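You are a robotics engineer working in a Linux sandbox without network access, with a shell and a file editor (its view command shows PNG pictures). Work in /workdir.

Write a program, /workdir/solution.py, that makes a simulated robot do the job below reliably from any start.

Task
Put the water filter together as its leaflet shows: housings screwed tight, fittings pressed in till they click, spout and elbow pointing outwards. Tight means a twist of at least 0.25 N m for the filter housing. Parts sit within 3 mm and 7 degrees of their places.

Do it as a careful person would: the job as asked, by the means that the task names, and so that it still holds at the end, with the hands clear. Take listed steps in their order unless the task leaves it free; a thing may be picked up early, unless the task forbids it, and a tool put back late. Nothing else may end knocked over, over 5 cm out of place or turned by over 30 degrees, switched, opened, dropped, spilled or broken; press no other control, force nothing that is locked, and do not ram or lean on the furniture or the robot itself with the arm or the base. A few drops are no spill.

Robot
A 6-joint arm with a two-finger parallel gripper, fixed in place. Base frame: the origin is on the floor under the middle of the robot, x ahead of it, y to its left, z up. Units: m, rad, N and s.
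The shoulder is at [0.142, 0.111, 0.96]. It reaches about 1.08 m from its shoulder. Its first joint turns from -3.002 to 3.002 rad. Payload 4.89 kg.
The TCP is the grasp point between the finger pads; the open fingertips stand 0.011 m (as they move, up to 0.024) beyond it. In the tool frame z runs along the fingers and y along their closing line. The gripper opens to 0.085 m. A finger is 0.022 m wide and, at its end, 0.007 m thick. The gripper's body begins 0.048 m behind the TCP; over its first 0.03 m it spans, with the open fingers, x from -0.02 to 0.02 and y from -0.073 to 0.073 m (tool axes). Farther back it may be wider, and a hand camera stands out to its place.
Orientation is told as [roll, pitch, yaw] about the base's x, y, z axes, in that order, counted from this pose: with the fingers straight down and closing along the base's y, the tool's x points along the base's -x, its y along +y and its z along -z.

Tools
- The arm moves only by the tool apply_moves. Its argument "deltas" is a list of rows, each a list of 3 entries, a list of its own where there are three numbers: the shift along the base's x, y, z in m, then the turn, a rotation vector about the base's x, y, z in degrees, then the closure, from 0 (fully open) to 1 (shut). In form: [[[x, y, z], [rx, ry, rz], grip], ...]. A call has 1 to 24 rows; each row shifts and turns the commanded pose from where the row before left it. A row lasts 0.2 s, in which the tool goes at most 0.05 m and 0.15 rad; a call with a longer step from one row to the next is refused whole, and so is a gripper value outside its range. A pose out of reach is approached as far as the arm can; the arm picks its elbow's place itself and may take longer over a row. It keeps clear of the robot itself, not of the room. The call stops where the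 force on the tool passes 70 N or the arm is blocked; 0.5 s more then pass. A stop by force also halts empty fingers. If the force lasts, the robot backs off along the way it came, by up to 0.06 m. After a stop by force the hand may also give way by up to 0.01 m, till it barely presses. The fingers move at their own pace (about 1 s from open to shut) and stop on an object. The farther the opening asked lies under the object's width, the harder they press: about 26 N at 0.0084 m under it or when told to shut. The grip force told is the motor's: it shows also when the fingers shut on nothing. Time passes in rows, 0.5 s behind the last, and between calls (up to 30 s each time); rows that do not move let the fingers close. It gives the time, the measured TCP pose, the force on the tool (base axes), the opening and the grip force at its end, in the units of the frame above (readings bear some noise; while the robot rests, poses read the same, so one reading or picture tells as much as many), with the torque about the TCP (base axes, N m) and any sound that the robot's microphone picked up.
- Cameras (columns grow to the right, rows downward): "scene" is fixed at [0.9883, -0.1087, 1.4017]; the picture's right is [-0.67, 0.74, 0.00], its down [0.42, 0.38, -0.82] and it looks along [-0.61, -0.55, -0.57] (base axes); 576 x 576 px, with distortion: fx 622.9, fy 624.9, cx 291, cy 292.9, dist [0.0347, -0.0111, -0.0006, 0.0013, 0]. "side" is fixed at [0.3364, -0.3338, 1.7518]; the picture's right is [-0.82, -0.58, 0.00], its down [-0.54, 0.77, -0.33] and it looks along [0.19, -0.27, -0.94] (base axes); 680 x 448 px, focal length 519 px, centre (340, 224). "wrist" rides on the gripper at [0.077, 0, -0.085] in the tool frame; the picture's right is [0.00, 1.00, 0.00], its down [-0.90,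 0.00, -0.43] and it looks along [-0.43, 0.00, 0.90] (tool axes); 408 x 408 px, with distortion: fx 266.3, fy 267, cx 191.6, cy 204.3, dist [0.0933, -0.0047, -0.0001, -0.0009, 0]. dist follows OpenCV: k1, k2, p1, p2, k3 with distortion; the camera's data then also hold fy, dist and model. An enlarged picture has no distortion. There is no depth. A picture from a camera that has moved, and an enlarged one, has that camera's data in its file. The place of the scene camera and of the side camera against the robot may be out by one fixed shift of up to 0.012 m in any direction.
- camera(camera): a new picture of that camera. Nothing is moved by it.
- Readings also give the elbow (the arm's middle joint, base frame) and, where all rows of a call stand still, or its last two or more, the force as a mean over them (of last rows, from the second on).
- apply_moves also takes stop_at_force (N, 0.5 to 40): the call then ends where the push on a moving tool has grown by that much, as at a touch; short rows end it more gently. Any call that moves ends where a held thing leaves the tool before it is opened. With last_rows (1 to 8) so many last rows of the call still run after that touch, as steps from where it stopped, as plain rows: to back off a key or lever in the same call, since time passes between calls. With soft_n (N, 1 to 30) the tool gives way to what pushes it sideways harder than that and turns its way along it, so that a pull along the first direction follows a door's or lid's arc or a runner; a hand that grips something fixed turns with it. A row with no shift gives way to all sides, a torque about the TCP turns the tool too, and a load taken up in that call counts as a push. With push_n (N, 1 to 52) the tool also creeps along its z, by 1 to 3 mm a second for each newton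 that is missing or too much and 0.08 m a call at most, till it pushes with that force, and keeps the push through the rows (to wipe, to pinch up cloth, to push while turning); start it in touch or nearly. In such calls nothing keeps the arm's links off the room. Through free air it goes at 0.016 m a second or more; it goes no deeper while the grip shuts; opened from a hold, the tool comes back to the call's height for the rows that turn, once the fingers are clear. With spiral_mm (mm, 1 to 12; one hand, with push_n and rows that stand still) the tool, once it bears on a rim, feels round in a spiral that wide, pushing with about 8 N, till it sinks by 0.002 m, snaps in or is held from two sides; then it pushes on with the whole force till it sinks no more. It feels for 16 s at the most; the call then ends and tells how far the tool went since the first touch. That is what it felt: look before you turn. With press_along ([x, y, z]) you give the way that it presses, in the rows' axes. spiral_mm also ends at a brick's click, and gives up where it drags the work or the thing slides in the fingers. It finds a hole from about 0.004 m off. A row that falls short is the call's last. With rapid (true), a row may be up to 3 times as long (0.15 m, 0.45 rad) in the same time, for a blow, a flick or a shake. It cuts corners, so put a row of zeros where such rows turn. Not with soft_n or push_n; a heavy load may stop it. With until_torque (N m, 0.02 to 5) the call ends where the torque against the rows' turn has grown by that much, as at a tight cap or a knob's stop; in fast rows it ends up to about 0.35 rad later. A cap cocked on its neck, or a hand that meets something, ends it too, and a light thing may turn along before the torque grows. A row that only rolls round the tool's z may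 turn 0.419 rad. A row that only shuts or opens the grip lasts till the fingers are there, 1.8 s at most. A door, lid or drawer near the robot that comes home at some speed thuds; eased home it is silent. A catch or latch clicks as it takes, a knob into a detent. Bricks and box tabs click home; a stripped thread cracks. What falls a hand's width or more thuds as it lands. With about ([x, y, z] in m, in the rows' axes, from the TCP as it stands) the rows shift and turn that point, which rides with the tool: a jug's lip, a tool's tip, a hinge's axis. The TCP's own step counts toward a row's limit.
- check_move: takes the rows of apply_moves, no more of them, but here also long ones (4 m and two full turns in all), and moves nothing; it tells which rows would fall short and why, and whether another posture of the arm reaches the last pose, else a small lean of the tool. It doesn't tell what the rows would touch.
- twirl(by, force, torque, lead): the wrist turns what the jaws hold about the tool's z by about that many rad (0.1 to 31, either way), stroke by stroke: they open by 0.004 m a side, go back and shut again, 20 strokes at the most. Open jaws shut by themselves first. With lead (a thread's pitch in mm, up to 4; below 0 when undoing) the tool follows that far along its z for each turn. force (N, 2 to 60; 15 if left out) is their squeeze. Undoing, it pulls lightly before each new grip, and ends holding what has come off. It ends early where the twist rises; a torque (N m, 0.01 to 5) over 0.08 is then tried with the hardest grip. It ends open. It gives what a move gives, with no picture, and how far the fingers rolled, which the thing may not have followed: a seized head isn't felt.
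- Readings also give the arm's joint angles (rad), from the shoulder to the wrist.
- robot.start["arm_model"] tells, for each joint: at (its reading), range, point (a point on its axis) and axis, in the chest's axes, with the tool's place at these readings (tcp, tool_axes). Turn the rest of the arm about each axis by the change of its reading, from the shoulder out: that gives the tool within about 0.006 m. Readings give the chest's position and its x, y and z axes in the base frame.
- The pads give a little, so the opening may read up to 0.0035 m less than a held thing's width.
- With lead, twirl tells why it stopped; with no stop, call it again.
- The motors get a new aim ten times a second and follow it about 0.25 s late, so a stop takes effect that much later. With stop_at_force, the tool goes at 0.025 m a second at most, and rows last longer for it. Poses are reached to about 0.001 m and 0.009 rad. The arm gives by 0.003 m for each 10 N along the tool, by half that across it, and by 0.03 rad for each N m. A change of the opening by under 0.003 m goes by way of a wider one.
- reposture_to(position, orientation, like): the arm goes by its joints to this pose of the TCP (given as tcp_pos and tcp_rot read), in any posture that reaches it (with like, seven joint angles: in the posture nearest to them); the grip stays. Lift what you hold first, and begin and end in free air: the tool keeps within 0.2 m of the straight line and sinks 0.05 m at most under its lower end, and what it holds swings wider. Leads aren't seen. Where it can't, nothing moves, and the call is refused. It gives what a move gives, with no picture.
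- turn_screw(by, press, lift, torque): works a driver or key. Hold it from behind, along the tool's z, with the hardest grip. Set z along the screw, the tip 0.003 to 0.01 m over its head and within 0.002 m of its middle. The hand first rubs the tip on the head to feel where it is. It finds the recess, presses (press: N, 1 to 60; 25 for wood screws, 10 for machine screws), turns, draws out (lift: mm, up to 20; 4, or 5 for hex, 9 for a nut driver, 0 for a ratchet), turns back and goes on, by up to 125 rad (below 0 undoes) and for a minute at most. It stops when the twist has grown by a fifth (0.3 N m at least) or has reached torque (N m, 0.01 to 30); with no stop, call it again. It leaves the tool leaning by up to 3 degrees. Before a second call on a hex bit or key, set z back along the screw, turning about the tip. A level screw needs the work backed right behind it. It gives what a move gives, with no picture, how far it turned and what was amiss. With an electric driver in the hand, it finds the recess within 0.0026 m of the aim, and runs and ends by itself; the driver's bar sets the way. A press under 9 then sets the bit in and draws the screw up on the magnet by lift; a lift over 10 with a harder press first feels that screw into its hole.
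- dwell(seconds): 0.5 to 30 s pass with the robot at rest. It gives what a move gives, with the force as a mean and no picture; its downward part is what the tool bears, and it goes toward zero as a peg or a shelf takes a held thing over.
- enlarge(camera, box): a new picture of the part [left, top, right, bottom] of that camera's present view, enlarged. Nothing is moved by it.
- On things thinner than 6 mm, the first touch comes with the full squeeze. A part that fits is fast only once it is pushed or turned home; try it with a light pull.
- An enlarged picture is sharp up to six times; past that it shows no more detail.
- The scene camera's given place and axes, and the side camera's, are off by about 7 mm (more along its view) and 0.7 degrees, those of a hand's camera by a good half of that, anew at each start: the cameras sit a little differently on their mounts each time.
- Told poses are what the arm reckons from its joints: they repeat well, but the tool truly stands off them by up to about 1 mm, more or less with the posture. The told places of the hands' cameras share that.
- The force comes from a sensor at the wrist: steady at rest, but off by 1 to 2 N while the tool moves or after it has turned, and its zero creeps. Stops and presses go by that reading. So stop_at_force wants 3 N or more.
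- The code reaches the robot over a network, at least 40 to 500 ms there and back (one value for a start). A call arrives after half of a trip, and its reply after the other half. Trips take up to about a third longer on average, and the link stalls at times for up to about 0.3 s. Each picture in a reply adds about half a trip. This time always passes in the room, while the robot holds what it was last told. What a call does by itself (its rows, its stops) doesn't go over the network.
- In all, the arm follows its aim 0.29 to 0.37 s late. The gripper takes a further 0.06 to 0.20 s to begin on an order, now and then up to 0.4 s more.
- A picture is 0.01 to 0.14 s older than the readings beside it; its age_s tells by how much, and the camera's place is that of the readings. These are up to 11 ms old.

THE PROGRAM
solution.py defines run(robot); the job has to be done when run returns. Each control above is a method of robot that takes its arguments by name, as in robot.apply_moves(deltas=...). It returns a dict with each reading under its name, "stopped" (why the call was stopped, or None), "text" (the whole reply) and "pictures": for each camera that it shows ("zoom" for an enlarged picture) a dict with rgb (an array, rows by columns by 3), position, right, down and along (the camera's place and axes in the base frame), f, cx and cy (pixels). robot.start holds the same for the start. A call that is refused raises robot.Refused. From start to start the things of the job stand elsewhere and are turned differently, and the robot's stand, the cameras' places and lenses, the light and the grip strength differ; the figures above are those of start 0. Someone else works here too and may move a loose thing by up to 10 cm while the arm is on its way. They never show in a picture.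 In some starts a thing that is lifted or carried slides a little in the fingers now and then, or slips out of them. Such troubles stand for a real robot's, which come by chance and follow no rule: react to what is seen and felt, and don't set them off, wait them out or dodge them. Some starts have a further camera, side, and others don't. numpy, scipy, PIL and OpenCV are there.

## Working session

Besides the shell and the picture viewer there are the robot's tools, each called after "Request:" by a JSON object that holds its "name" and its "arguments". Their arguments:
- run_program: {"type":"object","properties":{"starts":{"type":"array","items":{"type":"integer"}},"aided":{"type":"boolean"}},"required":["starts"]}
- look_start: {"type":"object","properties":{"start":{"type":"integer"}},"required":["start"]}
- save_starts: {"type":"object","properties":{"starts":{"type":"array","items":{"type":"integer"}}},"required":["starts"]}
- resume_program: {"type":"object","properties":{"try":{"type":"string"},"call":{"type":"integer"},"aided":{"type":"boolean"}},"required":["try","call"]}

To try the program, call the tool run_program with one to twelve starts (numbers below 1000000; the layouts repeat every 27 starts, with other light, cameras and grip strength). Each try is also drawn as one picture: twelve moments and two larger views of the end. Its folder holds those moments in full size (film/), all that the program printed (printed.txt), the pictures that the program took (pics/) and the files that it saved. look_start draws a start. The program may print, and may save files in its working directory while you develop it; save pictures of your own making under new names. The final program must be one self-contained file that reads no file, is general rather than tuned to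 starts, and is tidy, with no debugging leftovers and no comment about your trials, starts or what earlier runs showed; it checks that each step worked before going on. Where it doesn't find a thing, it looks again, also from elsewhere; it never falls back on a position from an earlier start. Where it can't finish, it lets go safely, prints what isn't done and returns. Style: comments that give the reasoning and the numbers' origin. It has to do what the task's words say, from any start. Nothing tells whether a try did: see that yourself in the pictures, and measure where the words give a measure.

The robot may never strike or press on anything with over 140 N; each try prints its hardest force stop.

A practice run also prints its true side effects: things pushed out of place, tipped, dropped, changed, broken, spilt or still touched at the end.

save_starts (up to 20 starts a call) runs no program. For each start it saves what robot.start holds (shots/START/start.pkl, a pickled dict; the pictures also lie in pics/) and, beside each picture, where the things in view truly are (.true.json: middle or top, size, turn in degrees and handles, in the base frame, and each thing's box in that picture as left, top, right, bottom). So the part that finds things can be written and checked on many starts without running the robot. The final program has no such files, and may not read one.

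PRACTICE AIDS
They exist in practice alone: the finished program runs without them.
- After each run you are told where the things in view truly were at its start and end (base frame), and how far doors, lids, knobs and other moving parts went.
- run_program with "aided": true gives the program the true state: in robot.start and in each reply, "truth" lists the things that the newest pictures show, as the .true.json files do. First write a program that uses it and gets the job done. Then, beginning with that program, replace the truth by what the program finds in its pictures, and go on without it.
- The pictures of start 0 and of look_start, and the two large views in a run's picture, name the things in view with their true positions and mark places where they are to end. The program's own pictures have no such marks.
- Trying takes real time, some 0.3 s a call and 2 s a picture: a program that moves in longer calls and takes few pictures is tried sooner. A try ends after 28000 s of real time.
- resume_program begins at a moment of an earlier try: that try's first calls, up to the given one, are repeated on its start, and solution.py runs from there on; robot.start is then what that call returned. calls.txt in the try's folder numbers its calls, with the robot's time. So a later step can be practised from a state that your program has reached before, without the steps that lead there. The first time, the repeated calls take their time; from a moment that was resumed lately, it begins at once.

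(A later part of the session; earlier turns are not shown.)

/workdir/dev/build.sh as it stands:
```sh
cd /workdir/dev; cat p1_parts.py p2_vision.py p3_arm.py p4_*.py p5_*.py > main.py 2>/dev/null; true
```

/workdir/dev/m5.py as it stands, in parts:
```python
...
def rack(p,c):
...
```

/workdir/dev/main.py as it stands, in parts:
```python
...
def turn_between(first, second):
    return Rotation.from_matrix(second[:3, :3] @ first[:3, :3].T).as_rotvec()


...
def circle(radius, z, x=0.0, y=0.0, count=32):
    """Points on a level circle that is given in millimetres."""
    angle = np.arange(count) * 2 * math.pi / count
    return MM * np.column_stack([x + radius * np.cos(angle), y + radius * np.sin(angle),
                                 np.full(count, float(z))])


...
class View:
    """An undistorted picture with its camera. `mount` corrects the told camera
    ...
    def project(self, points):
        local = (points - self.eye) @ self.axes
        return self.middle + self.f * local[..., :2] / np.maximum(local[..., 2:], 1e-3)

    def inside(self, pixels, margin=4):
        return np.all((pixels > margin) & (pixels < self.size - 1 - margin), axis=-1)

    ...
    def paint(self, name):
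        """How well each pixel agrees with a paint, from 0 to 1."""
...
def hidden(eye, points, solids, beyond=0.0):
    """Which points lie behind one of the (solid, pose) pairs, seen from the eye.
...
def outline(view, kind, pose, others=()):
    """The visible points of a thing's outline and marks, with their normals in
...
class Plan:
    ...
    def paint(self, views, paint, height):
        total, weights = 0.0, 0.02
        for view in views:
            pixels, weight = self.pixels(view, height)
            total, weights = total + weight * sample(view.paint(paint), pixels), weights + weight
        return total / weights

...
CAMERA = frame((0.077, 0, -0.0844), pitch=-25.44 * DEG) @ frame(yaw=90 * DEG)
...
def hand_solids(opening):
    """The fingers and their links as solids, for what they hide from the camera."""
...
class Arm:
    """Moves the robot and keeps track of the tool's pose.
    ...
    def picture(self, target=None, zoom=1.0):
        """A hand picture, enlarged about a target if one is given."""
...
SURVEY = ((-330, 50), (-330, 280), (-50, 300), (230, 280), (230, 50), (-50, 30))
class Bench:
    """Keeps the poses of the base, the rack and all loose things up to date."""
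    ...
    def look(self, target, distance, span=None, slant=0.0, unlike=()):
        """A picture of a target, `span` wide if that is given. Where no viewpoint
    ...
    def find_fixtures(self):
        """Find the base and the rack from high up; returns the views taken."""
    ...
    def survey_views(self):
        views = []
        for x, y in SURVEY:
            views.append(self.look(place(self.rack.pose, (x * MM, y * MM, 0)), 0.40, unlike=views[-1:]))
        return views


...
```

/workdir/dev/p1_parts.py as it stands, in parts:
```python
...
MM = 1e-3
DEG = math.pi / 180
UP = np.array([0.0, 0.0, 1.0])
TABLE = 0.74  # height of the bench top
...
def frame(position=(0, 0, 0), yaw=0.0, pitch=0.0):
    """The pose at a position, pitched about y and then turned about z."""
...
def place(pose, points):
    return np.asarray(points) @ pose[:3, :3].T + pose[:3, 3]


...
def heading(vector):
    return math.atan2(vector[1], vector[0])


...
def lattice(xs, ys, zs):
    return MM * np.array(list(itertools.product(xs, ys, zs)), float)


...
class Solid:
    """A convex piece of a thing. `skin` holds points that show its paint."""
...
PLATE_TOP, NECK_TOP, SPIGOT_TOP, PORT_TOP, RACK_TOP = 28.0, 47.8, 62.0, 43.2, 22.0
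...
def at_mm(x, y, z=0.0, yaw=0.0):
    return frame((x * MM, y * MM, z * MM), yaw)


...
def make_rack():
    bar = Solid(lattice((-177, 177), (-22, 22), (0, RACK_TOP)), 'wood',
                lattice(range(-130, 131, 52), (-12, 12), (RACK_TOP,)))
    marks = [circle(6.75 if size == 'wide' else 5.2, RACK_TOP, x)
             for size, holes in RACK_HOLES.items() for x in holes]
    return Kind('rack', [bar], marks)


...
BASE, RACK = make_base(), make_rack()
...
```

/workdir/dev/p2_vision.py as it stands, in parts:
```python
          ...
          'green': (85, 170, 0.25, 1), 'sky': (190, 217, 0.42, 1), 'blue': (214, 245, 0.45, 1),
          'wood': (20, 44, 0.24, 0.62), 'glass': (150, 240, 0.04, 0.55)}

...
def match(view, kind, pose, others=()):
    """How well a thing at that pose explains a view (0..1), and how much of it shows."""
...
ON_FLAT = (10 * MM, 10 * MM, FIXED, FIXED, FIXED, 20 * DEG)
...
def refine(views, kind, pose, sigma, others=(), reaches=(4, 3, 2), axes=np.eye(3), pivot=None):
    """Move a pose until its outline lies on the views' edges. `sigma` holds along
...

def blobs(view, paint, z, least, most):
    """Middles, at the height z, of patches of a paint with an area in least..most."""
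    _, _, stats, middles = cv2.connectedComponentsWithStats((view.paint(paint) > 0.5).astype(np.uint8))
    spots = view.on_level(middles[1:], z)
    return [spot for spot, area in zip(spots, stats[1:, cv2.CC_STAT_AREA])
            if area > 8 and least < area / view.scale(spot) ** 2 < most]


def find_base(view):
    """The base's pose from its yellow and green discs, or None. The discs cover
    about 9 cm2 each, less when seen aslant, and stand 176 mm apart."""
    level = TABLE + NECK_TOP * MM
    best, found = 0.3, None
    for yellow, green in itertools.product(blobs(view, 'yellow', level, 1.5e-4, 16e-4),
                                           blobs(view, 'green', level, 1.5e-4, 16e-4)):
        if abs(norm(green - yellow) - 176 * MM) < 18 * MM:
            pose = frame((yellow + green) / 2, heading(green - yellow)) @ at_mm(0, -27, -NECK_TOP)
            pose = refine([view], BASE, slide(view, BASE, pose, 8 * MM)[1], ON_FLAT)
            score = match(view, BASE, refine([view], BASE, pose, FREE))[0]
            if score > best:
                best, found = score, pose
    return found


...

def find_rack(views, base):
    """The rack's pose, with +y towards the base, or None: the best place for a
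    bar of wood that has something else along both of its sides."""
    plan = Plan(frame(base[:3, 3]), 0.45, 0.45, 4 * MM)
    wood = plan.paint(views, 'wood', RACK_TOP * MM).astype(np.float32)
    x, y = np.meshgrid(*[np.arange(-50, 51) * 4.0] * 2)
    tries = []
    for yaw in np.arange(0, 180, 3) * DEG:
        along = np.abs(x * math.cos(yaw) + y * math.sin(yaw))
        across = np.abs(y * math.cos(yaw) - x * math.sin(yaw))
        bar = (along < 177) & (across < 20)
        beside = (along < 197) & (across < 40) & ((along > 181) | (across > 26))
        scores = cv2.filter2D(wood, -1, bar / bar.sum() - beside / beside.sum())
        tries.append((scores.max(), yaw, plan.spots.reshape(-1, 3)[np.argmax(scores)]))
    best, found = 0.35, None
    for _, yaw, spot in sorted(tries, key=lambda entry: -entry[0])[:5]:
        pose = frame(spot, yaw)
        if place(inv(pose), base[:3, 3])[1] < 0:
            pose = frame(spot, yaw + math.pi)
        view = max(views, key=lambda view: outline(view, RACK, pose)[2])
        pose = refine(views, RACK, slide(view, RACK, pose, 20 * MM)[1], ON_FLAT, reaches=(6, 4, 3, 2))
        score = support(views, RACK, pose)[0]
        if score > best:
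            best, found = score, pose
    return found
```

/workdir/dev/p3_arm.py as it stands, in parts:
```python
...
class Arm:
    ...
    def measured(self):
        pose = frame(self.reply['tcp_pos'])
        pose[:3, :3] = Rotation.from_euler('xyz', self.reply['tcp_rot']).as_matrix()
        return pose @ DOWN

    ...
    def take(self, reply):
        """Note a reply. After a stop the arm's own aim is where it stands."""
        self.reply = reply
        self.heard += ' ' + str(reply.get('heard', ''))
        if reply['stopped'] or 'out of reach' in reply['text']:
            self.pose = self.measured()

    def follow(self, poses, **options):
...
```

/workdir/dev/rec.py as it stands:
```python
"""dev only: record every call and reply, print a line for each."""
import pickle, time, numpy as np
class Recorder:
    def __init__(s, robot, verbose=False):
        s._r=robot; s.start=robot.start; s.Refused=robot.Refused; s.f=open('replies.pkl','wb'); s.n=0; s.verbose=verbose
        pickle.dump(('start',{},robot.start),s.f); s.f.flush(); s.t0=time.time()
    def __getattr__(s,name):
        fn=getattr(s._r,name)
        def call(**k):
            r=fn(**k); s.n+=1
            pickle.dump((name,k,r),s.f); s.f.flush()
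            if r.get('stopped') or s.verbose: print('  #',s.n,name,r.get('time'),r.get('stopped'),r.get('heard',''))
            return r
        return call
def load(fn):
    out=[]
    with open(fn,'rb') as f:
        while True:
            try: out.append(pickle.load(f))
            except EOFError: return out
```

Request:
{"name": "run_program", "arguments": {"starts": [0,1,6,10], "aided": true}}

```text
start 0: the program crashed; ended at 25 s after 11 calls; force stops 0; side effects: none; picture: runs/009_start0/film.png
truly, at the start (base frame, m): filter base middle [0.462, -0.661, 0.771], turned 1.0 degrees; housing seal middle [0.439, -0.829, 0.743], turned -57.0 degrees; sediment cartridge middle [0.626, -0.461, 0.789], turned -9.0 degrees; cartridge bung middle [0.538, -0.524, 0.749], turned 61.0 degrees; housing seal middle [0.35, -0.812, 0.743], turned -27.0 degrees; carbon cartridge middle [0.674, -0.726, 0.789], turned 112.0 degrees; cartridge bung middle [0.485, -0.821, 0.749], turned 136.0 degrees; housing seal middle [0.216, -0.825, 0.743], turned -139.0 degrees; mineral cartridge middle [0.733, -0.547, 0.789], turned -125.0 degrees; cartridge bung middle [0.297, -0.646, 0.749], turned -169.0 degrees; filter housing middle [0.135, -0.508, 0.809], turned -10.0 degrees; filter housing middle [0.204, -0.644, 0.809], turned 75.0 degrees; filter housing middle [0.226, -0.728, 0.809], turned -9.0 degrees; inlet elbow middle [0.639, -0.595, 0.749], turned -80.0 degrees; pressure meter middle [0.264, -0.56, 0.76], turned -112.0 degrees; flush stopper middle [0.287, -0.812, 0.756], turned 102.0 degrees
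truly, at the end (base frame, m): filter base middle [0.462, -0.661, 0.771], turned 1.0 degrees; housing seal middle [0.439, -0.829, 0.743], turned -57.0 degrees; sediment cartridge middle [0.626, -0.461, 0.789], turned -9.0 degrees; cartridge bung middle [0.538, -0.524, 0.749], turned 61.0 degrees; housing seal middle [0.35, -0.812, 0.743], turned -27.0 degrees; carbon cartridge middle [0.674, -0.726, 0.789], turned 112.0 degrees; cartridge bung middle [0.485, -0.821, 0.749], turned 136.0 degrees; housing seal middle [0.216, -0.825, 0.743], turned -139.0 degrees; mineral cartridge middle [0.733, -0.547, 0.789], turned -125.0 degrees; cartridge bung middle [0.297, -0.646, 0.749], turned -169.0 degrees; filter housing middle [0.135, -0.508, 0.809], turned -10.0 degrees; filter housing middle [0.204, -0.644, 0.809], turned 75.0 degrees; filter housing middle [0.226, -0.728, 0.809], turned -9.0 degrees; inlet elbow middle [0.639, -0.595, 0.749], turned -80.0 degrees; pressure meter middle [0.264, -0.56, 0.76], turned -112.0 degrees; flush stopper middle [0.287, -0.812, 0.756], turned 102.0 degrees
real 22:18:57
5 base [ 0.46002231 -0.66174617  0.74      ] 0.9592522083918592 rack [ 0.86899477 -0.42956075  0.74      ] 179.49380436145722
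Traceback (most recent call last):
  File "solution.py", line 8, in run
    v+=b.survey_views()
       ~~~~~~~~~~~~~~^^
  File "/workdir/dev/main.py", line 1146, in survey_views
    views.append(self.look(place(self.rack.pose, (x * MM, y * MM, 0)), 0.40, unlike=views[-1:]))
                 ~~~~~~~~~^^^^^^^^^^^^^^^^^^^^^^^^^^^^^^^^^^^^^^^^^^^^^^^^^^^^^^^^^^^^^^^^^^^^^
  File "/workdir/dev/main.py", line 1114, in look
    raise Trouble('found no viewpoint')
main.Trouble: found no viewpoint

start 1: the program crashed; ended at 20 s after 10 calls; force stops 0; side effects: none; picture: runs/009_start1/film.png
truly, at the start (base frame, m): filter base middle [0.559, 0.507, 0.771], turned -88.0 degrees; housing seal middle [0.691, 0.583, 0.743], turned 170.0 degrees; sediment cartridge middle [0.523, 0.686, 0.789], turned 107.0 degrees; cartridge bung middle [0.55, 0.755, 0.749], turned -71.0 degrees; housing seal middle [0.701, 0.493, 0.743], turned 93.0 degrees; carbon cartridge middle [0.601, 0.698, 0.789], turned -174.0 degrees; cartridge bung middle [0.36, 0.742, 0.749], turned 150.0 degrees; housing seal middle [0.722, 0.338, 0.743], turned 175.0 degrees; mineral cartridge middle [0.426, 0.744, 0.789], turned 175.0 degrees; cartridge bung middle [0.677, 0.421, 0.749], turned -85.0 degrees; filter housing middle [0.476, 0.283, 0.809], turned -66.0 degrees; filter housing middle [0.38, 0.253, 0.809], turned -97.0 degrees; filter housing middle [0.623, 0.298, 0.809], turned -113.0 degrees; inlet elbow middle [0.34, 0.592, 0.749], turned 121.0 degrees; pressure meter middle [0.451, 0.356, 0.76], turned 15.0 degrees; flush stopper middle [0.334, 0.41, 0.756], turned 116.0 degrees
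truly, at the end (base frame, m): filter base middle [0.559, 0.507, 0.771], turned -88.0 degrees; housing seal middle [0.691, 0.583, 0.743], turned 170.0 degrees; sediment cartridge middle [0.523, 0.686, 0.789], turned 107.0 degrees; cartridge bung middle [0.55, 0.755, 0.749], turned -71.0 degrees; housing seal middle [0.701, 0.493, 0.743], turned 93.0 degrees; carbon cartridge middle [0.601, 0.698, 0.789], turned -174.0 degrees; cartridge bung middle [0.36, 0.742, 0.749], turned 150.0 degrees; housing seal middle [0.722, 0.338, 0.743], turned 175.0 degrees; mineral cartridge middle [0.426, 0.744, 0.789], turned 175.0 degrees; cartridge bung middle [0.677, 0.421, 0.749], turned -85.0 degrees; filter housing middle [0.476, 0.283, 0.809], turned -66.0 degrees; filter housing middle [0.38, 0.253, 0.809], turned -97.0 degrees; filter housing middle [0.623, 0.298, 0.809], turned -113.0 degrees; inlet elbow middle [0.34, 0.592, 0.749], turned 121.0 degrees; pressure meter middle [0.451, 0.356, 0.76], turned 15.0 degrees; flush stopper middle [0.334, 0.41, 0.756], turned 116.0 degrees
real 22:18:57
4 base [0.55527946 0.49929872 0.74      ] -88.27713011639499 rack [0.09773106 0.15305593 0.74      ] -1.4197057570550402
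Traceback (most recent call last):
  File "solution.py", line 8, in run
    v+=b.survey_views()
       ~~~~~~~~~~~~~~^^
  File "/workdir/dev/main.py", line 1146, in survey_views
    views.append(self.look(place(self.rack.pose, (x * MM, y * MM, 0)), 0.40, unlike=views[-1:]))
                 ~~~~~~~~~^^^^^^^^^^^^^^^^^^^^^^^^^^^^^^^^^^^^^^^^^^^^^^^^^^^^^^^^^^^^^^^^^^^^^
  File "/workdir/dev/main.py", line 1111, in look
    self.go(tool)
    ~~~~~~~^^^^^^
  File "/workdir/dev/main.py", line 1102, in go
    stopped = self.arm.follow(self.arm.route(pose, self.obstacles(without), load))
  File "/workdir/dev/main.py", line 947, in follow
    self.take(self.robot.apply_moves(deltas=rows, **options))
              ~~~~~~~~~~~~~~~~~~~~~~^^^^^^^^^^^^^^^^^^^^^^^^
  File "/workdir/dev/rec.py", line 10, in call
    r=fn(**k); s.n+=1
Refused: row 1 steps farther than a row can; nothing moved

start 6: the program crashed; ended at 10 s after 4 calls; force stops 0; side effects: none; picture: runs/009_start6/film.png
truly, at the start (base frame, m): filter base middle [0.486, -0.603, 0.771], turned -179.0 degrees; housing seal middle [0.491, -0.751, 0.743], turned -113.0 degrees; sediment cartridge middle [0.526, -0.497, 0.789], turned -94.0 degrees; cartridge bung middle [0.502, -0.383, 0.749], turned 31.0 degrees; housing seal middle [0.398, -0.743, 0.743], turned 140.0 degrees; carbon cartridge middle [0.772, -0.776, 0.789], turned -39.0 degrees; cartridge bung middle [0.627, -0.438, 0.761], turned -102.0 degrees; housing seal middle [0.258, -0.77, 0.743], turned -60.0 degrees; mineral cartridge middle [0.752, -0.517, 0.789], turned 120.0 degrees; cartridge bung middle [0.361, -0.407, 0.749], turned -77.0 degrees; filter housing middle [0.28, -0.558, 0.809], turned 179.0 degrees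; filter housing middle [0.218, -0.65, 0.809], turned 163.0 degrees; filter housing middle [0.173, -0.466, 0.809], turned -160.0 degrees; inlet elbow middle [0.688, -0.479, 0.749], turned 124.0 degrees; pressure meter middle [0.303, -0.684, 0.76], turned -33.0 degrees; flush stopper middle [0.297, -0.504, 0.756], turned -169.0 degrees
truly, at the end (base frame, m): filter base middle [0.486, -0.603, 0.771], turned -179.0 degrees; housing seal middle [0.491, -0.751, 0.743], turned -113.0 degrees; sediment cartridge middle [0.526, -0.497, 0.789], turned -94.0 degrees; cartridge bung middle [0.502, -0.383, 0.749], turned 31.0 degrees; housing seal middle [0.398, -0.743, 0.743], turned 140.0 degrees; carbon cartridge middle [0.772, -0.776, 0.789], turned -39.0 degrees; cartridge bung middle [0.627, -0.438, 0.761], turned -102.0 degrees; housing seal middle [0.258, -0.77, 0.743], turned -60.0 degrees; mineral cartridge middle [0.752, -0.517, 0.789], turned 120.0 degrees; cartridge bung middle [0.361, -0.407, 0.749], turned -77.0 degrees; filter housing middle [0.28, -0.558, 0.809], turned 179.0 degrees; filter housing middle [0.218, -0.65, 0.809], turned 163.0 degrees; filter housing middle [0.173, -0.466, 0.809], turned -160.0 degrees; inlet elbow middle [0.688, -0.479, 0.749], turned 124.0 degrees; pressure meter middle [0.303, -0.684, 0.76], turned -33.0 degrees; flush stopper middle [0.297, -0.504, 0.756], turned -169.0 degrees
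real 22:18:56
2 base [ 0.48534545 -0.60434172  0.74      ] -178.7937200074382 rack [ 0.91572136 -0.37538997  0.74      ] -179.77163329407873
Traceback (most recent call last):
  File "solution.py", line 8, in run
    v+=b.survey_views()
       ~~~~~~~~~~~~~~^^
  File "/workdir/dev/main.py", line 1146, in survey_views
    views.append(self.look(place(self.rack.pose, (x * MM, y * MM, 0)), 0.40, unlike=views[-1:]))
                 ~~~~~~~~~^^^^^^^^^^^^^^^^^^^^^^^^^^^^^^^^^^^^^^^^^^^^^^^^^^^^^^^^^^^^^^^^^^^^^
  File "/workdir/dev/main.py", line 1114, in look
    raise Trouble('found no viewpoint')
main.Trouble: found no viewpoint

start 10: the program crashed; ended at 21 s after 11 calls; force stops 0; side effects: none; picture: runs/009_start10/film.png
truly, at the start (base frame, m): filter base middle [0.454, -0.636, 0.771], turned -177.0 degrees; housing seal middle [0.536, -0.806, 0.743], turned 174.0 degrees; sediment cartridge middle [0.721, -0.717, 0.789], turned -92.0 degrees; cartridge bung middle [0.719, -0.554, 0.749], turned -103.0 degrees; housing seal middle [0.462, -0.783, 0.743], turned -178.0 degrees; carbon cartridge middle [0.656, -0.682, 0.789], turned -154.0 degrees; cartridge bung middle [0.28, -0.58, 0.749], turned -123.0 degrees; housing seal middle [0.24, -0.826, 0.743], turned -21.0 degrees; mineral cartridge middle [0.669, -0.589, 0.789], turned 2.0 degrees; cartridge bung middle [0.475, -0.789, 0.75], turned 29.0 degrees; filter housing middle [0.212, -0.541, 0.809], turned 112.0 degrees; filter housing middle [0.207, -0.636, 0.809], turned -5.0 degrees; filter housing middle [0.336, -0.805, 0.809], turned 57.0 degrees; inlet elbow middle [0.427, -0.775, 0.75], turned -106.0 degrees; pressure meter middle [0.256, -0.463, 0.76], turned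 119.0 degrees; flush stopper middle [0.222, -0.738, 0.756], turned 166.0 degrees
truly, at the end (base frame, m): filter base middle [0.454, -0.636, 0.771], turned -177.0 degrees; housing seal middle [0.536, -0.806, 0.743], turned 174.0 degrees; sediment cartridge middle [0.721, -0.717, 0.789], turned -92.0 degrees; cartridge bung middle [0.719, -0.554, 0.749], turned -103.0 degrees; housing seal middle [0.462, -0.783, 0.743], turned -178.0 degrees; carbon cartridge middle [0.656, -0.682, 0.789], turned -154.0 degrees; cartridge bung middle [0.28, -0.58, 0.749], turned -123.0 degrees; housing seal middle [0.24, -0.826, 0.743], turned -21.0 degrees; mineral cartridge middle [0.669, -0.589, 0.789], turned 2.0 degrees; cartridge bung middle [0.475, -0.789, 0.75], turned 29.0 degrees; filter housing middle [0.212, -0.541, 0.809], turned 112.0 degrees; filter housing middle [0.207, -0.636, 0.809], turned -5.0 degrees; filter housing middle [0.336, -0.805, 0.809], turned 57.0 degrees; inlet elbow middle [0.427, -0.775, 0.75], turned -106.0 degrees; pressure meter middle [0.256, -0.463, 0.76], turned 119.0 degrees; flush stopper middle [0.222, -0.738, 0.756], turned 166.0 degrees
real 22:18:56
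Traceback (most recent call last):
  File "solution.py", line 7, in run
    v=b.find_fixtures(); print(len(v),'base',b.base.pose[:3,3],heading(b.base.pose[:3,0])/DEG,'rack',b.rack.pose[:3,3],heading(b.rack.pose[:3,0])/DEG)
  File "/workdir/dev/main.py", line 1141, in find_fixtures
    raise Trouble('found no rack')
main.Trouble: found no rack
```

```bash
cd /workdir && cat > dev/tools.py <<'EOF'
import sys,pickle,json,time; sys.path.insert(0,'/workdir/dev')
from main import *
from rec import load
RACKS={0:(.396,-.487,180),1:(.382,.498,270),3:(.444,-.442,180),4:(.385,.501,270),5:(.394,.442,270),6:(.447,-.438,180),7:(.389,-.444,180),8:(.406,.458,268),9:(.374,-.229,225),10:(.448,-.489,180),11:(.498,-.44,180),12:(.394,.469,270),13:(.397,.507,270),14:(.455,-.505,180),15:(.488,.45,270),16:(.392,.504,270)}
def views_of(run,mount=np.eye(4),gains=(1,1,1)):
    out=[]; opening=.085
    for name,k,r in load(f'/workdir/runs/{run}/replies.pkl'):
        if 'opening' in r: opening=round(r['opening'],3)
        if name=='enlarge' and k['camera']=='wrist':
            v=View(r['pictures']['zoom'],mount,gains); v.tool=v.told@inv(CAMERA); v.hand=[(s,v.tool) for s in hand_solids(opening)]; v.truth=r.get('truth'); out.append(v)
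    return out
def sheet(ims,cols,fn='/workdir/m.png',scale=1):
    ims=[np.dstack([np.clip(i*255,0,255).astype(np.uint8)]*3) if i.ndim==2 else i for i in ims]
    h=max(i.shape[0] for i in ims); w=max(i.shape[1] for i in ims); rows=-(-len(ims)//cols); W=np.zeros((h*rows,w*cols,3),np.uint8)
    for i,im in enumerate(ims): W[h*(i//cols):h*(i//cols)+im.shape[0],w*(i%cols):w*(i%cols)+im.shape[1]]=im
    if scale!=1: W=cv2.resize(W,None,fx=scale,fy=scale,interpolation=cv2.INTER_AREA)
    cv2.imwrite(fn,W[...,::-1])
def draw(v,items,scale=1,others=(),crop=None):
    im=cv2.resize(v.rgb,None,fx=scale,fy=scale,interpolation=cv2.INTER_CUBIC)
    for kind,pose in items:
        for u in (v.project(outline(v,kind,pose,others)[0])+.5)*scale-.5:
            cv2.circle(im,(int(u[0]*16),int(u[1]*16)),10,(255,0,255),-1,cv2.LINE_AA,4)
    return im
EOF
python3 - <<'EOF'
import sys; sys.path.insert(0,'/workdir/dev')
from tools import *
ims=[]
for n in (0,1,6,10):
    V=views_of(f'009_start{n}')
    ims+=[V[0].rgb,V[1].rgb,V[0].paint('wood')]
sheet(ims,3,scale=.85)
EOF
```

```text
(no output)
```

View /workdir/m.png

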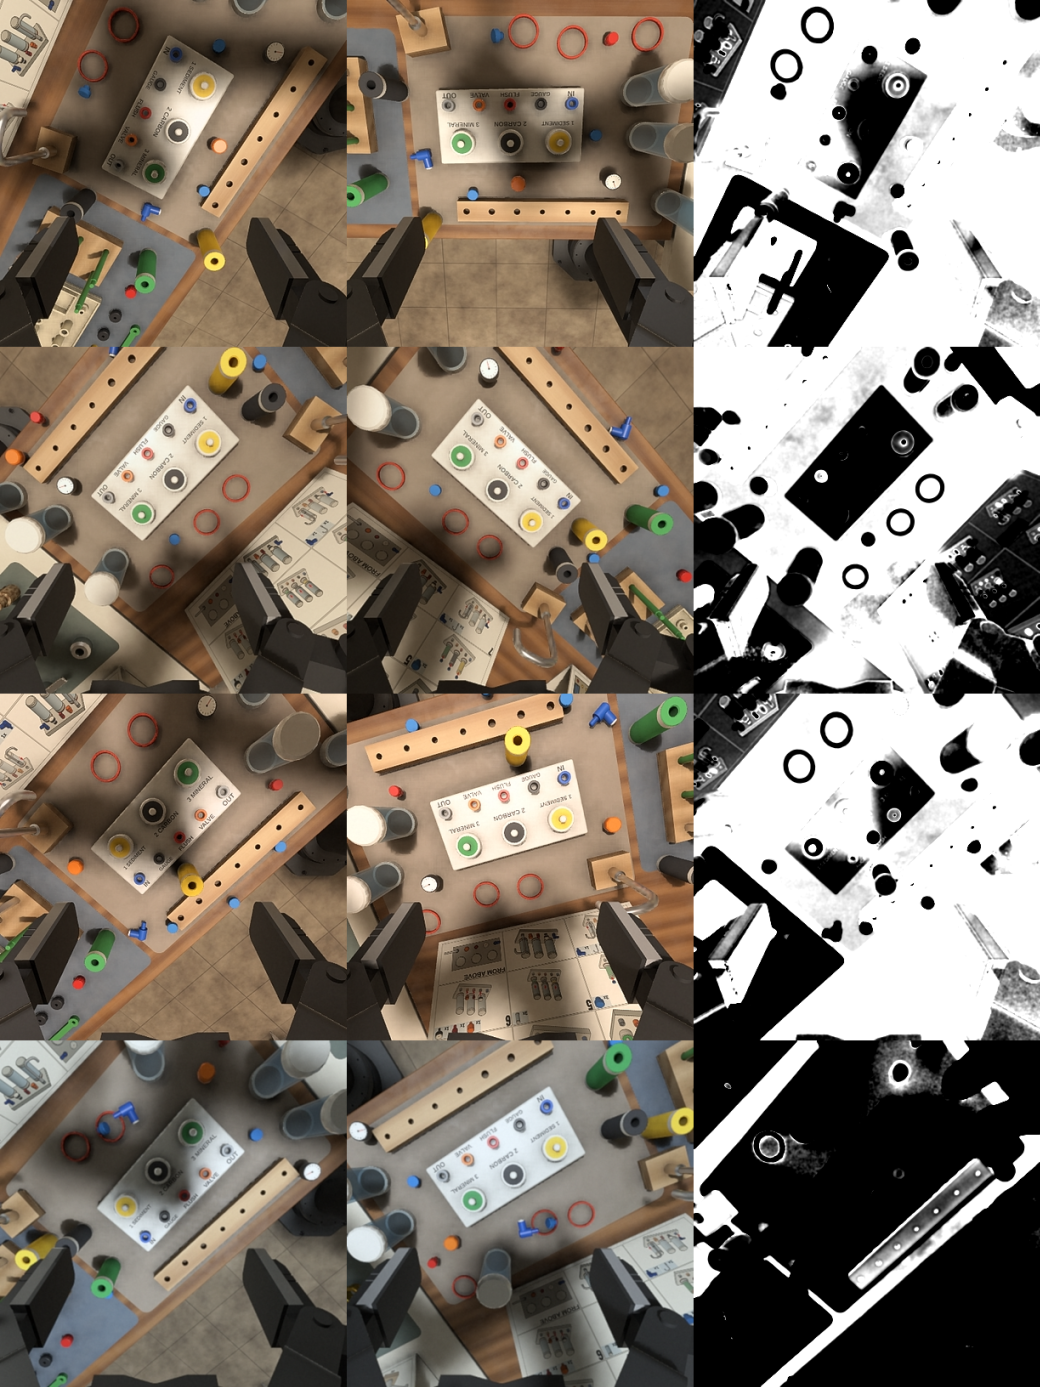

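```bash
cd /workdir && cat >> dev/tools.py <<'EOF'
class Replay:
    """feeds recorded replies; raises StopIteration at the end"""
    class Refused(Exception): pass
    def __init__(s,run):
        s.log=load(f'/workdir/runs/{run}/replies.pkl'); s.start=s.log[0][2]; s.i=1
    def __getattr__(s,name):
        def call(**k):
            s.last=(name,k)
            if s.i>=len(s.log): raise StopIteration(name,k)
            n,kk,r=s.log[s.i]; s.i+=1
            assert n==name,(s.i,n,name)
            return r
        return call
EOF
python3 - <<'EOF'
import sys; sys.path.insert(0,'/workdir/dev')
from tools import *
r=Replay('009_start1'); arm=Arm(r); b=Bench(arm)
try:
    b.find_fixtures(); b.survey_views()
except StopIteration as e:
    n,k=e.args
    for row in k['deltas'][:4]: print(np.round(row[0],4),norm(row[0]),np.round(row[1],2),norm(row[1])*DEG)
for n,k,_ in r.log[1:]:
    if n=='apply_moves': print(len(k['deltas']),max(norm(x[0]) for x in k['deltas']),max(norm(x[1])*DEG for x in k['deltas']))
EOF
cat runs/009_start1/calls.txt | cut -c1-200 | tail -4
```

```text
[-0.1748 -0.2868 -0.0717] 0.3434799349261227 [ 0.16  0.27 38.96] 0.6800577738823516
6 0.03275442469599635 0.1363103319965933
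12 0.006079597714498533 0.13243325230006472
12 0.0068006485974324545 0.132865122449808
8 0.005590098587613287 0.1324242432380699
24 0.0467423433034828 0.06274511451929894
6 11.5 s enlarge
7 14.7 s apply_moves
8 15.1 s enlarge
9 19.7 s apply_moves
```

```bash
cd /workdir && python3 - <<'EOF'
import sys; sys.path.insert(0,'/workdir/dev')
from tools import *
r=Replay('009_start1')
print(r.log[-1][2]['text'])
print(r.log[-3][2]['text'])
print(np.sum([x[0] for x in r.log[-1][1]['deltas']],axis=0))
EOF
```

```text
time: 19.7
tcp_pos: [-0.045, 0.4566, 1.1129]
tcp_rot: [0.005, 0.207, -1.988]
ft_force: [-2.0, -4.4, 0.9]
ft_torque: [0.6, -0.29, -0.16]
opening: 0.0851
finger_force: 0.2
joint angles: [1.552, -0.185, 0.0, 1.876, 1.881, 1.656, -2.751]
elbow: [0.0509, -0.0782, 1.3781]
out of reach, approached as far as the arm can: row 15 (row 15: the arm would meet the robot's body; short by 0.03 m and 0.052 rad)
joints allow a turn about the tool's z of: [5.76, -0.175]
chest position: [-0.0, -0.0002, 0.96]
chest axes: [[1.0, 0.0001, 0.0], [-0.0001, 1.0, 0.0], [0.0, 0.0, 1.0]]
time: 14.7
tcp_pos: [0.517, 0.4894, 1.1209]
tcp_rot: [0.001, 0.211, -2.874]
ft_force: [-2.9, -5.7, 0.8]
ft_torque: [0.77, -0.41, -0.06]
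opening: 0.0851
finger_force: 0.1
joint angles: [0.648, 0.295, 0.0, 1.349, 1.84, 1.651, -2.77]
elbow: [0.1539, 0.0799, 1.367]
joints allow a turn about the tool's z of: [5.76, -0.175]
chest position: [-0.0, -0.0002, 0.96]
chest axes: [[1.0, 0.0, 0.0], [0.0, 1.0, 0.0001], [0.0, -0.0001, 1.0]]
[-0.73210313 -0.29148645 -0.07075674]
```

```bash
cd /workdir && ls runs/009_start1/film | head -20 && python3 - <<'EOF'
import sys; sys.path.insert(0,'/workdir/dev')
from tools import *
import glob
fs=sorted(glob.glob('/workdir/runs/009_start1/film/*'))
ims=[cv2.imread(f)[...,::-1] for f in fs[-2:]]
print([i.shape for i in ims])
s=pickle.load(open('/workdir/shots/1/start.pkl','rb'))
ims=[cv2.resize(i,None,fx=448/i.shape[0],fy=448/i.shape[0],interpolation=cv2.INTER_AREA) for i in ims]+[s['pictures']['side']['rgb']]
sheet(ims,3,scale=.7)
EOF
```

```text
00_0s.png
01_0s.png
02_7s.png
03_7s.png
04_7s.png
05_15s.png
06_15s.png
07_20s.png
08_20s.png
09_20s.png
10_20s.png
11_20s.png
[(400, 640, 3), (400, 640, 3)]
```

View /workdir/m.png

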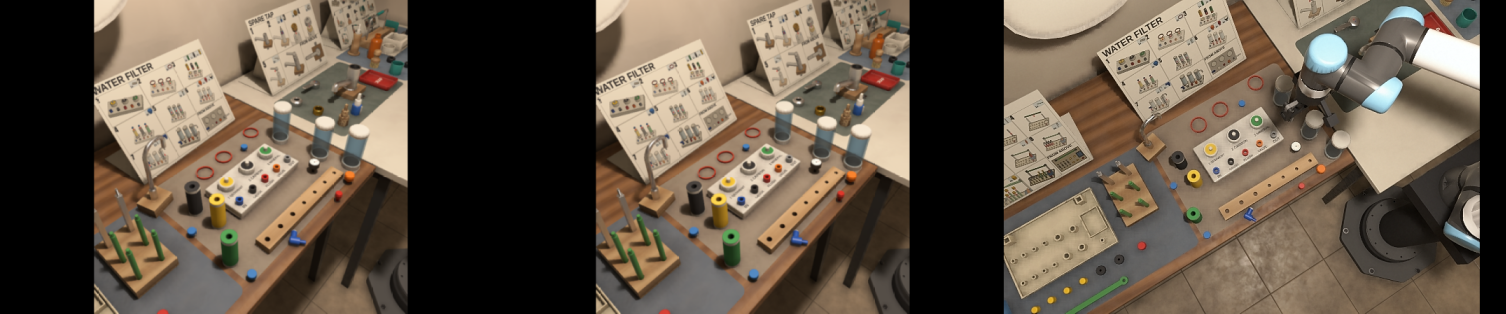

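```bash
cd /workdir && python3 - <<'EOF'
import re
s=open('dev/p2_vision.py').read()
i=s.index('def find_rack(')
s=s[:i]+'''def find_rack(views, base):
    """The rack's pose, with +y towards the base, or None. It is found by its row
    of dark holes, 52 mm apart, since its wood is much like the bench's."""
    pitch, best, found = 52 * MM, 0.4, None
    for view in views:
        grey = cv2.GaussianBlur(view.rgb.mean(axis=2).astype(np.float32), (0, 0), 0.9)
        pits = grey < 0.75 * cv2.morphologyEx(grey, cv2.MORPH_CLOSE, np.ones((13, 13)))
        spots = np.reshape(blobs(view, pits, TABLE + RACK_TOP * MM, 0.3e-4, 2.5e-4), (-1, 3))
        rows = {}
        for first, second in itertools.combinations(spots, 2):
            if abs(norm(second - first) - pitch) < 3 * MM:
                x, y, _ = place(inv(frame(first, heading(second - first))), spots).T
                count = np.round(x / pitch)
                in_row = (np.hypot(x - count * pitch, y) < 4 * MM) & (np.abs(count) < 7)
                if in_row.sum() >= 4:
                    rows[tuple(np.flatnonzero(in_row))] = spots[in_row][np.argsort(x[in_row])]
        for row in sorted(rows.values(), key=len)[-4:]:
            along = frame(row[0] - RACK_TOP * MM * UP, heading(row[-1] - row[0]))
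            for missing in range(7 - round(norm(row[-1] - row[0]) / pitch)):
                pose = along @ at_mm(156 - 52 * missing, 0)
                if place(inv(pose), base[:3, 3])[1] < 0:
                    pose = pose @ frame(yaw=math.pi)
                pose = refine([view], RACK, pose, ON_FLAT)
                score = match(view, RACK, pose)[0]
                if score > best:
                    best, found = score, pose
    return found
'''
s=s.replace('''def blobs(view, paint, z, least, most):
    """Middles, at the height z, of patches of a paint with an area in least..most."""
    _, _, stats, middles = cv2.connectedComponentsWithStats((view.paint(paint) > 0.5).astype(np.uint8))''','''def blobs(view, mask, z, least, most):
    """Middles, at the height z, of a mask's patches with an area in least..most."""
    _, _, stats, middles = cv2.connectedComponentsWithStats((mask > 0.5).astype(np.uint8))''')
s=s.replace("blobs(view, 'yellow', level","blobs(view, view.paint('yellow'), level").replace("blobs(view, 'green', level","blobs(view, view.paint('green'), level")
open('dev/p2_vision.py','w').write(s)
s=open('dev/p1_parts.py').read()
s=s.replace("""    bar = Solid(lattice((-177, 177), (-22, 22), (0, RACK_TOP)), 'wood',
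                lattice(range(-130, 131, 52), (-12, 12), (RACK_TOP,)))""","""    bar = Solid(lattice((-177, 177), (-22, 22), (0, RACK_TOP)), 'wood',
                lattice(range(-130, 131, 52), (-12, 12), (RACK_TOP,)))""")
open('dev/p1_parts.py','w').write(s)
s=open('dev/p2_vision.py').read()
s=s.replace("'wood': (20, 44, 0.24, 0.62)","'wood': (15, 50, 0.15, 0.7)")
open('dev/p2_vision.py','w').write(s)
s=open('dev/p3_arm.py').read()
s=s.replace('''        """Note a reply. After a stop the arm's own aim is where it stands."""
        self.reply = reply
        self.heard += ' ' + str(reply.get('heard', ''))
        if reply['stopped'] or 'out of reach' in reply['text']:
            self.pose = self.measured()
''','''        """Note a reply and return why its call ended early, or None. After a stop
        the arm's own aim is where it stands."""
        self.reply = reply
        self.heard += ' ' + str(reply.get('heard', ''))
        stopped = reply['stopped'] or ('out of reach' if 'out of reach' in reply['text'] else None)
        if stopped:
            self.pose = self.measured()
        return stopped
''').replace('''            self.take(self.robot.apply_moves(deltas=rows, **options))
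            if self.reply['stopped']:
                return self.reply['stopped']
''','''            stopped = self.take(self.robot.apply_moves(deltas=rows, **options))
            if stopped:
                return stopped
''')
open('dev/p3_arm.py','w').write(s)
EOF
sh dev/build.sh; python3 - <<'EOF'
import sys; sys.path.insert(0,'/workdir/dev')
from tools import *
for n in (0,1,6,10):
    V=views_of(f'009_start{n}')
    b=find_base(V[0])
    for v in V[:4]:
        t=time.time(); p=find_rack([v],b)
        print(n,None if p is None else (np.round(p[:2,3],3),round(heading(p[:3,0])/DEG),round(match(v,RACK,p)[0],2)),RACKS[n],round(time.time()-t,2))
for n in RACKS:
    s=pickle.load(open(f'/workdir/shots/{n}/start.pkl','rb'))
    v=View(s['pictures']['side']); b=find_base(v); p=find_rack([v],b)
    print(n,None if p is None else (np.round(p[:2,3],3),round(heading(p[:3,0])/DEG),round(match(v,RACK,p)[0],2)),end='; ')
EOF
```

```text
0 (array([ 0.394, -0.49 ]), 180, np.float64(0.67)) (0.396, -0.487, 180) 0.02
0 (array([ 0.395, -0.49 ]), 180, np.float64(0.74)) (0.396, -0.487, 180) 0.03
0 (array([ 0.395, -0.489]), 180, np.float64(0.55)) (0.396, -0.487, 180) 0.04
0 (array([ 0.395, -0.49 ]), -180, np.float64(0.62)) (0.396, -0.487, 180) 0.04
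1 (array([0.389, 0.488]), -91, np.float64(0.53)) (0.382, 0.498, 270) 0.02
1 (array([0.4  , 0.491]), -90, np.float64(0.59)) (0.382, 0.498, 270) 0.04
1 (array([0.397, 0.501]), -90, np.float64(0.67)) (0.382, 0.498, 270) 0.04
1 (array([0.389, 0.5  ]), -90, np.float64(0.66)) (0.382, 0.498, 270) 0.04
6 (array([ 0.444, -0.441]), -180, np.float64(0.66)) (0.447, -0.438, 180) 0.02
6 (array([ 0.446, -0.437]), -180, np.float64(0.54)) (0.447, -0.438, 180) 0.04
10 (array([ 0.448, -0.496]), 180, np.float64(0.66)) (0.448, -0.489, 180) 0.02
10 (array([ 0.444, -0.487]), 179, np.float64(0.47)) (0.448, -0.489, 180) 0.03
10 (array([ 0.45, -0.49]), 180, np.float64(0.62)) (0.448, -0.489, 180) 0.03
10 (array([ 0.451, -0.492]), 180, np.float64(0.61)) (0.448, -0.489, 180) 0.03
0 (array([ 0.394, -0.487]), 180, np.float64(0.64)); 1 (array([0.382, 0.498]), -90, np.float64(0.63)); 3 (array([ 0.444, -0.442]), 180, np.float64(0.67)); 4 (array([0.384, 0.502]), -90, np.float64(0.85)); 5 (array([0.392, 0.443]), -90, np.float64(0.71)); 6 (array([ 0.448, -0.437]), -180, np.float64(0.82)); 7 (array([ 0.388, -0.445]), -180, np.float64(0.76)); 8 (array([0.405, 0.458]), -92, np.float64(0.72)); 9 (array([ 0.374, -0.23 ]), -135, np.float64(0.83)); 10 (array([ 0.448, -0.49 ]), -180, np.float64(0.55)); 11 (array([ 0.499, -0.44 ]), -180, np.float64(0.59)); 12 (array([0.394, 0.47 ]), -90, np.float64(0.72)); 13 (array([0.396, 0.505]), -90, np.float64(0.69)); 14 (array([ 0.456, -0.504]), 180, np.float64(0.87)); 15 (array([0.487, 0.449]), -90, np.float64(0.62)); 16 (array([0.392, 0.504]), -90, np.float64(0.72)); 
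```

```bash
cd /workdir && python3 - <<'EOF'
import sys; sys.path.insert(0,'/workdir/dev')
from tools import *
for n in (0,1):
    for name,k,r in load(f'/workdir/runs/009_start{n}/replies.pkl')[:5]:
        print(n,name,len(r.get('truth') or []),[t['name'][-7:] for t in r.get('truth') or []][-5:])
print(r['truth'][3])
EOF
cat > solution.py <<'EOF'
import sys,time; sys.path.insert(0,'/workdir/dev')
from main import *
from rec import Recorder
import os
def run(robot):
    t=time.time(); print('real',time.strftime('%H:%M:%S'))
    r=Recorder(robot); arm=Arm(r); b=Bench(arm)
    if os.getcwd().endswith('start1'):
        L=arm.linkage
        for sign in (1,-1):
            for lift,elbow in ((-.45,2.0),(-.3,1.9),(-.15,1.8),(0,1.7),(.2,1.9),(.3,2.35)):
                qs=[np.array([sign*p,lift,elbow,lift+elbow,1.57,sign*p]) for p in np.arange(0,2.35,.1)]
                P=[arm.pose]+[L.pose(q) for q in qs]
                rows=[[(c[:3,3]-a[:3,3]).tolist(),(turn_between(a,c)/DEG).tolist(),0] for a,c in zip(P,P[1:])]
                try: x=r.check_move(deltas=rows)
                except Exception as e: print(e); continue
                open('check.txt','a').write(f'== {sign} {lift} {elbow}\n'+x['text']+'\n')
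    v=b.find_fixtures()
    T=[np.array(t['centre']) for t in robot.start['truth'] if t['name']!='filter base']
    spots=[place(b.rack.pose,(x*MM,y*MM,0)) for x,y in SURVEY]
    last=[]
    for i,s in enumerate(spots):
        last=[b.look(s,.40,unlike=last)]
        w=last[0]
        extra=[p for p in blobs(w,w.paint('orange'),TABLE+.03,3e-4,12e-4)][:1]
        for c in T+extra:
            if i in np.argsort([norm(c-q) for q in spots])[:2] and w.inside(w.project(c),20) and not hidden(w.eye,c[None],w.hand)[0]:
                arm.picture(c,2.5 if c[2]>.78 else 5)
    print('real',time.strftime('%H:%M:%S'),'sim',arm.reply['time'])
EOF
```

```text
0 start 16 ['housing', 'housing', 't elbow', 'e meter', 'stopper']
0 apply_moves 16 ['housing', 'housing', 't elbow', 'e meter', 'stopper']
0 enlarge 16 ['housing', 'housing', 't elbow', 'e meter', 'stopper']
0 apply_moves 16 ['housing', 'housing', 't elbow', 'e meter', 'stopper']
0 enlarge 16 ['housing', 'housing', 't elbow', 'e meter', 'stopper']
1 start 16 ['housing', 'housing', 't elbow', 'e meter', 'stopper']
1 apply_moves 16 ['housing', 'housing', 't elbow', 'e meter', 'stopper']
1 enlarge 16 ['housing', 'housing', 't elbow', 'e meter', 'stopper']
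1 apply_moves 16 ['housing', 'housing', 't elbow', 'e meter', 'stopper']
1 enlarge 16 ['housing', 'housing', 't elbow', 'e meter', 'stopper']
{'name': 'cartridge bung', 'centre': [0.55, 0.755, 0.749], 'size': [0.022, 0.022, 0.019], 'yaw': -71.0, 'tilt': 0, 'foot_top_z': [0.74, 0.759]}
```

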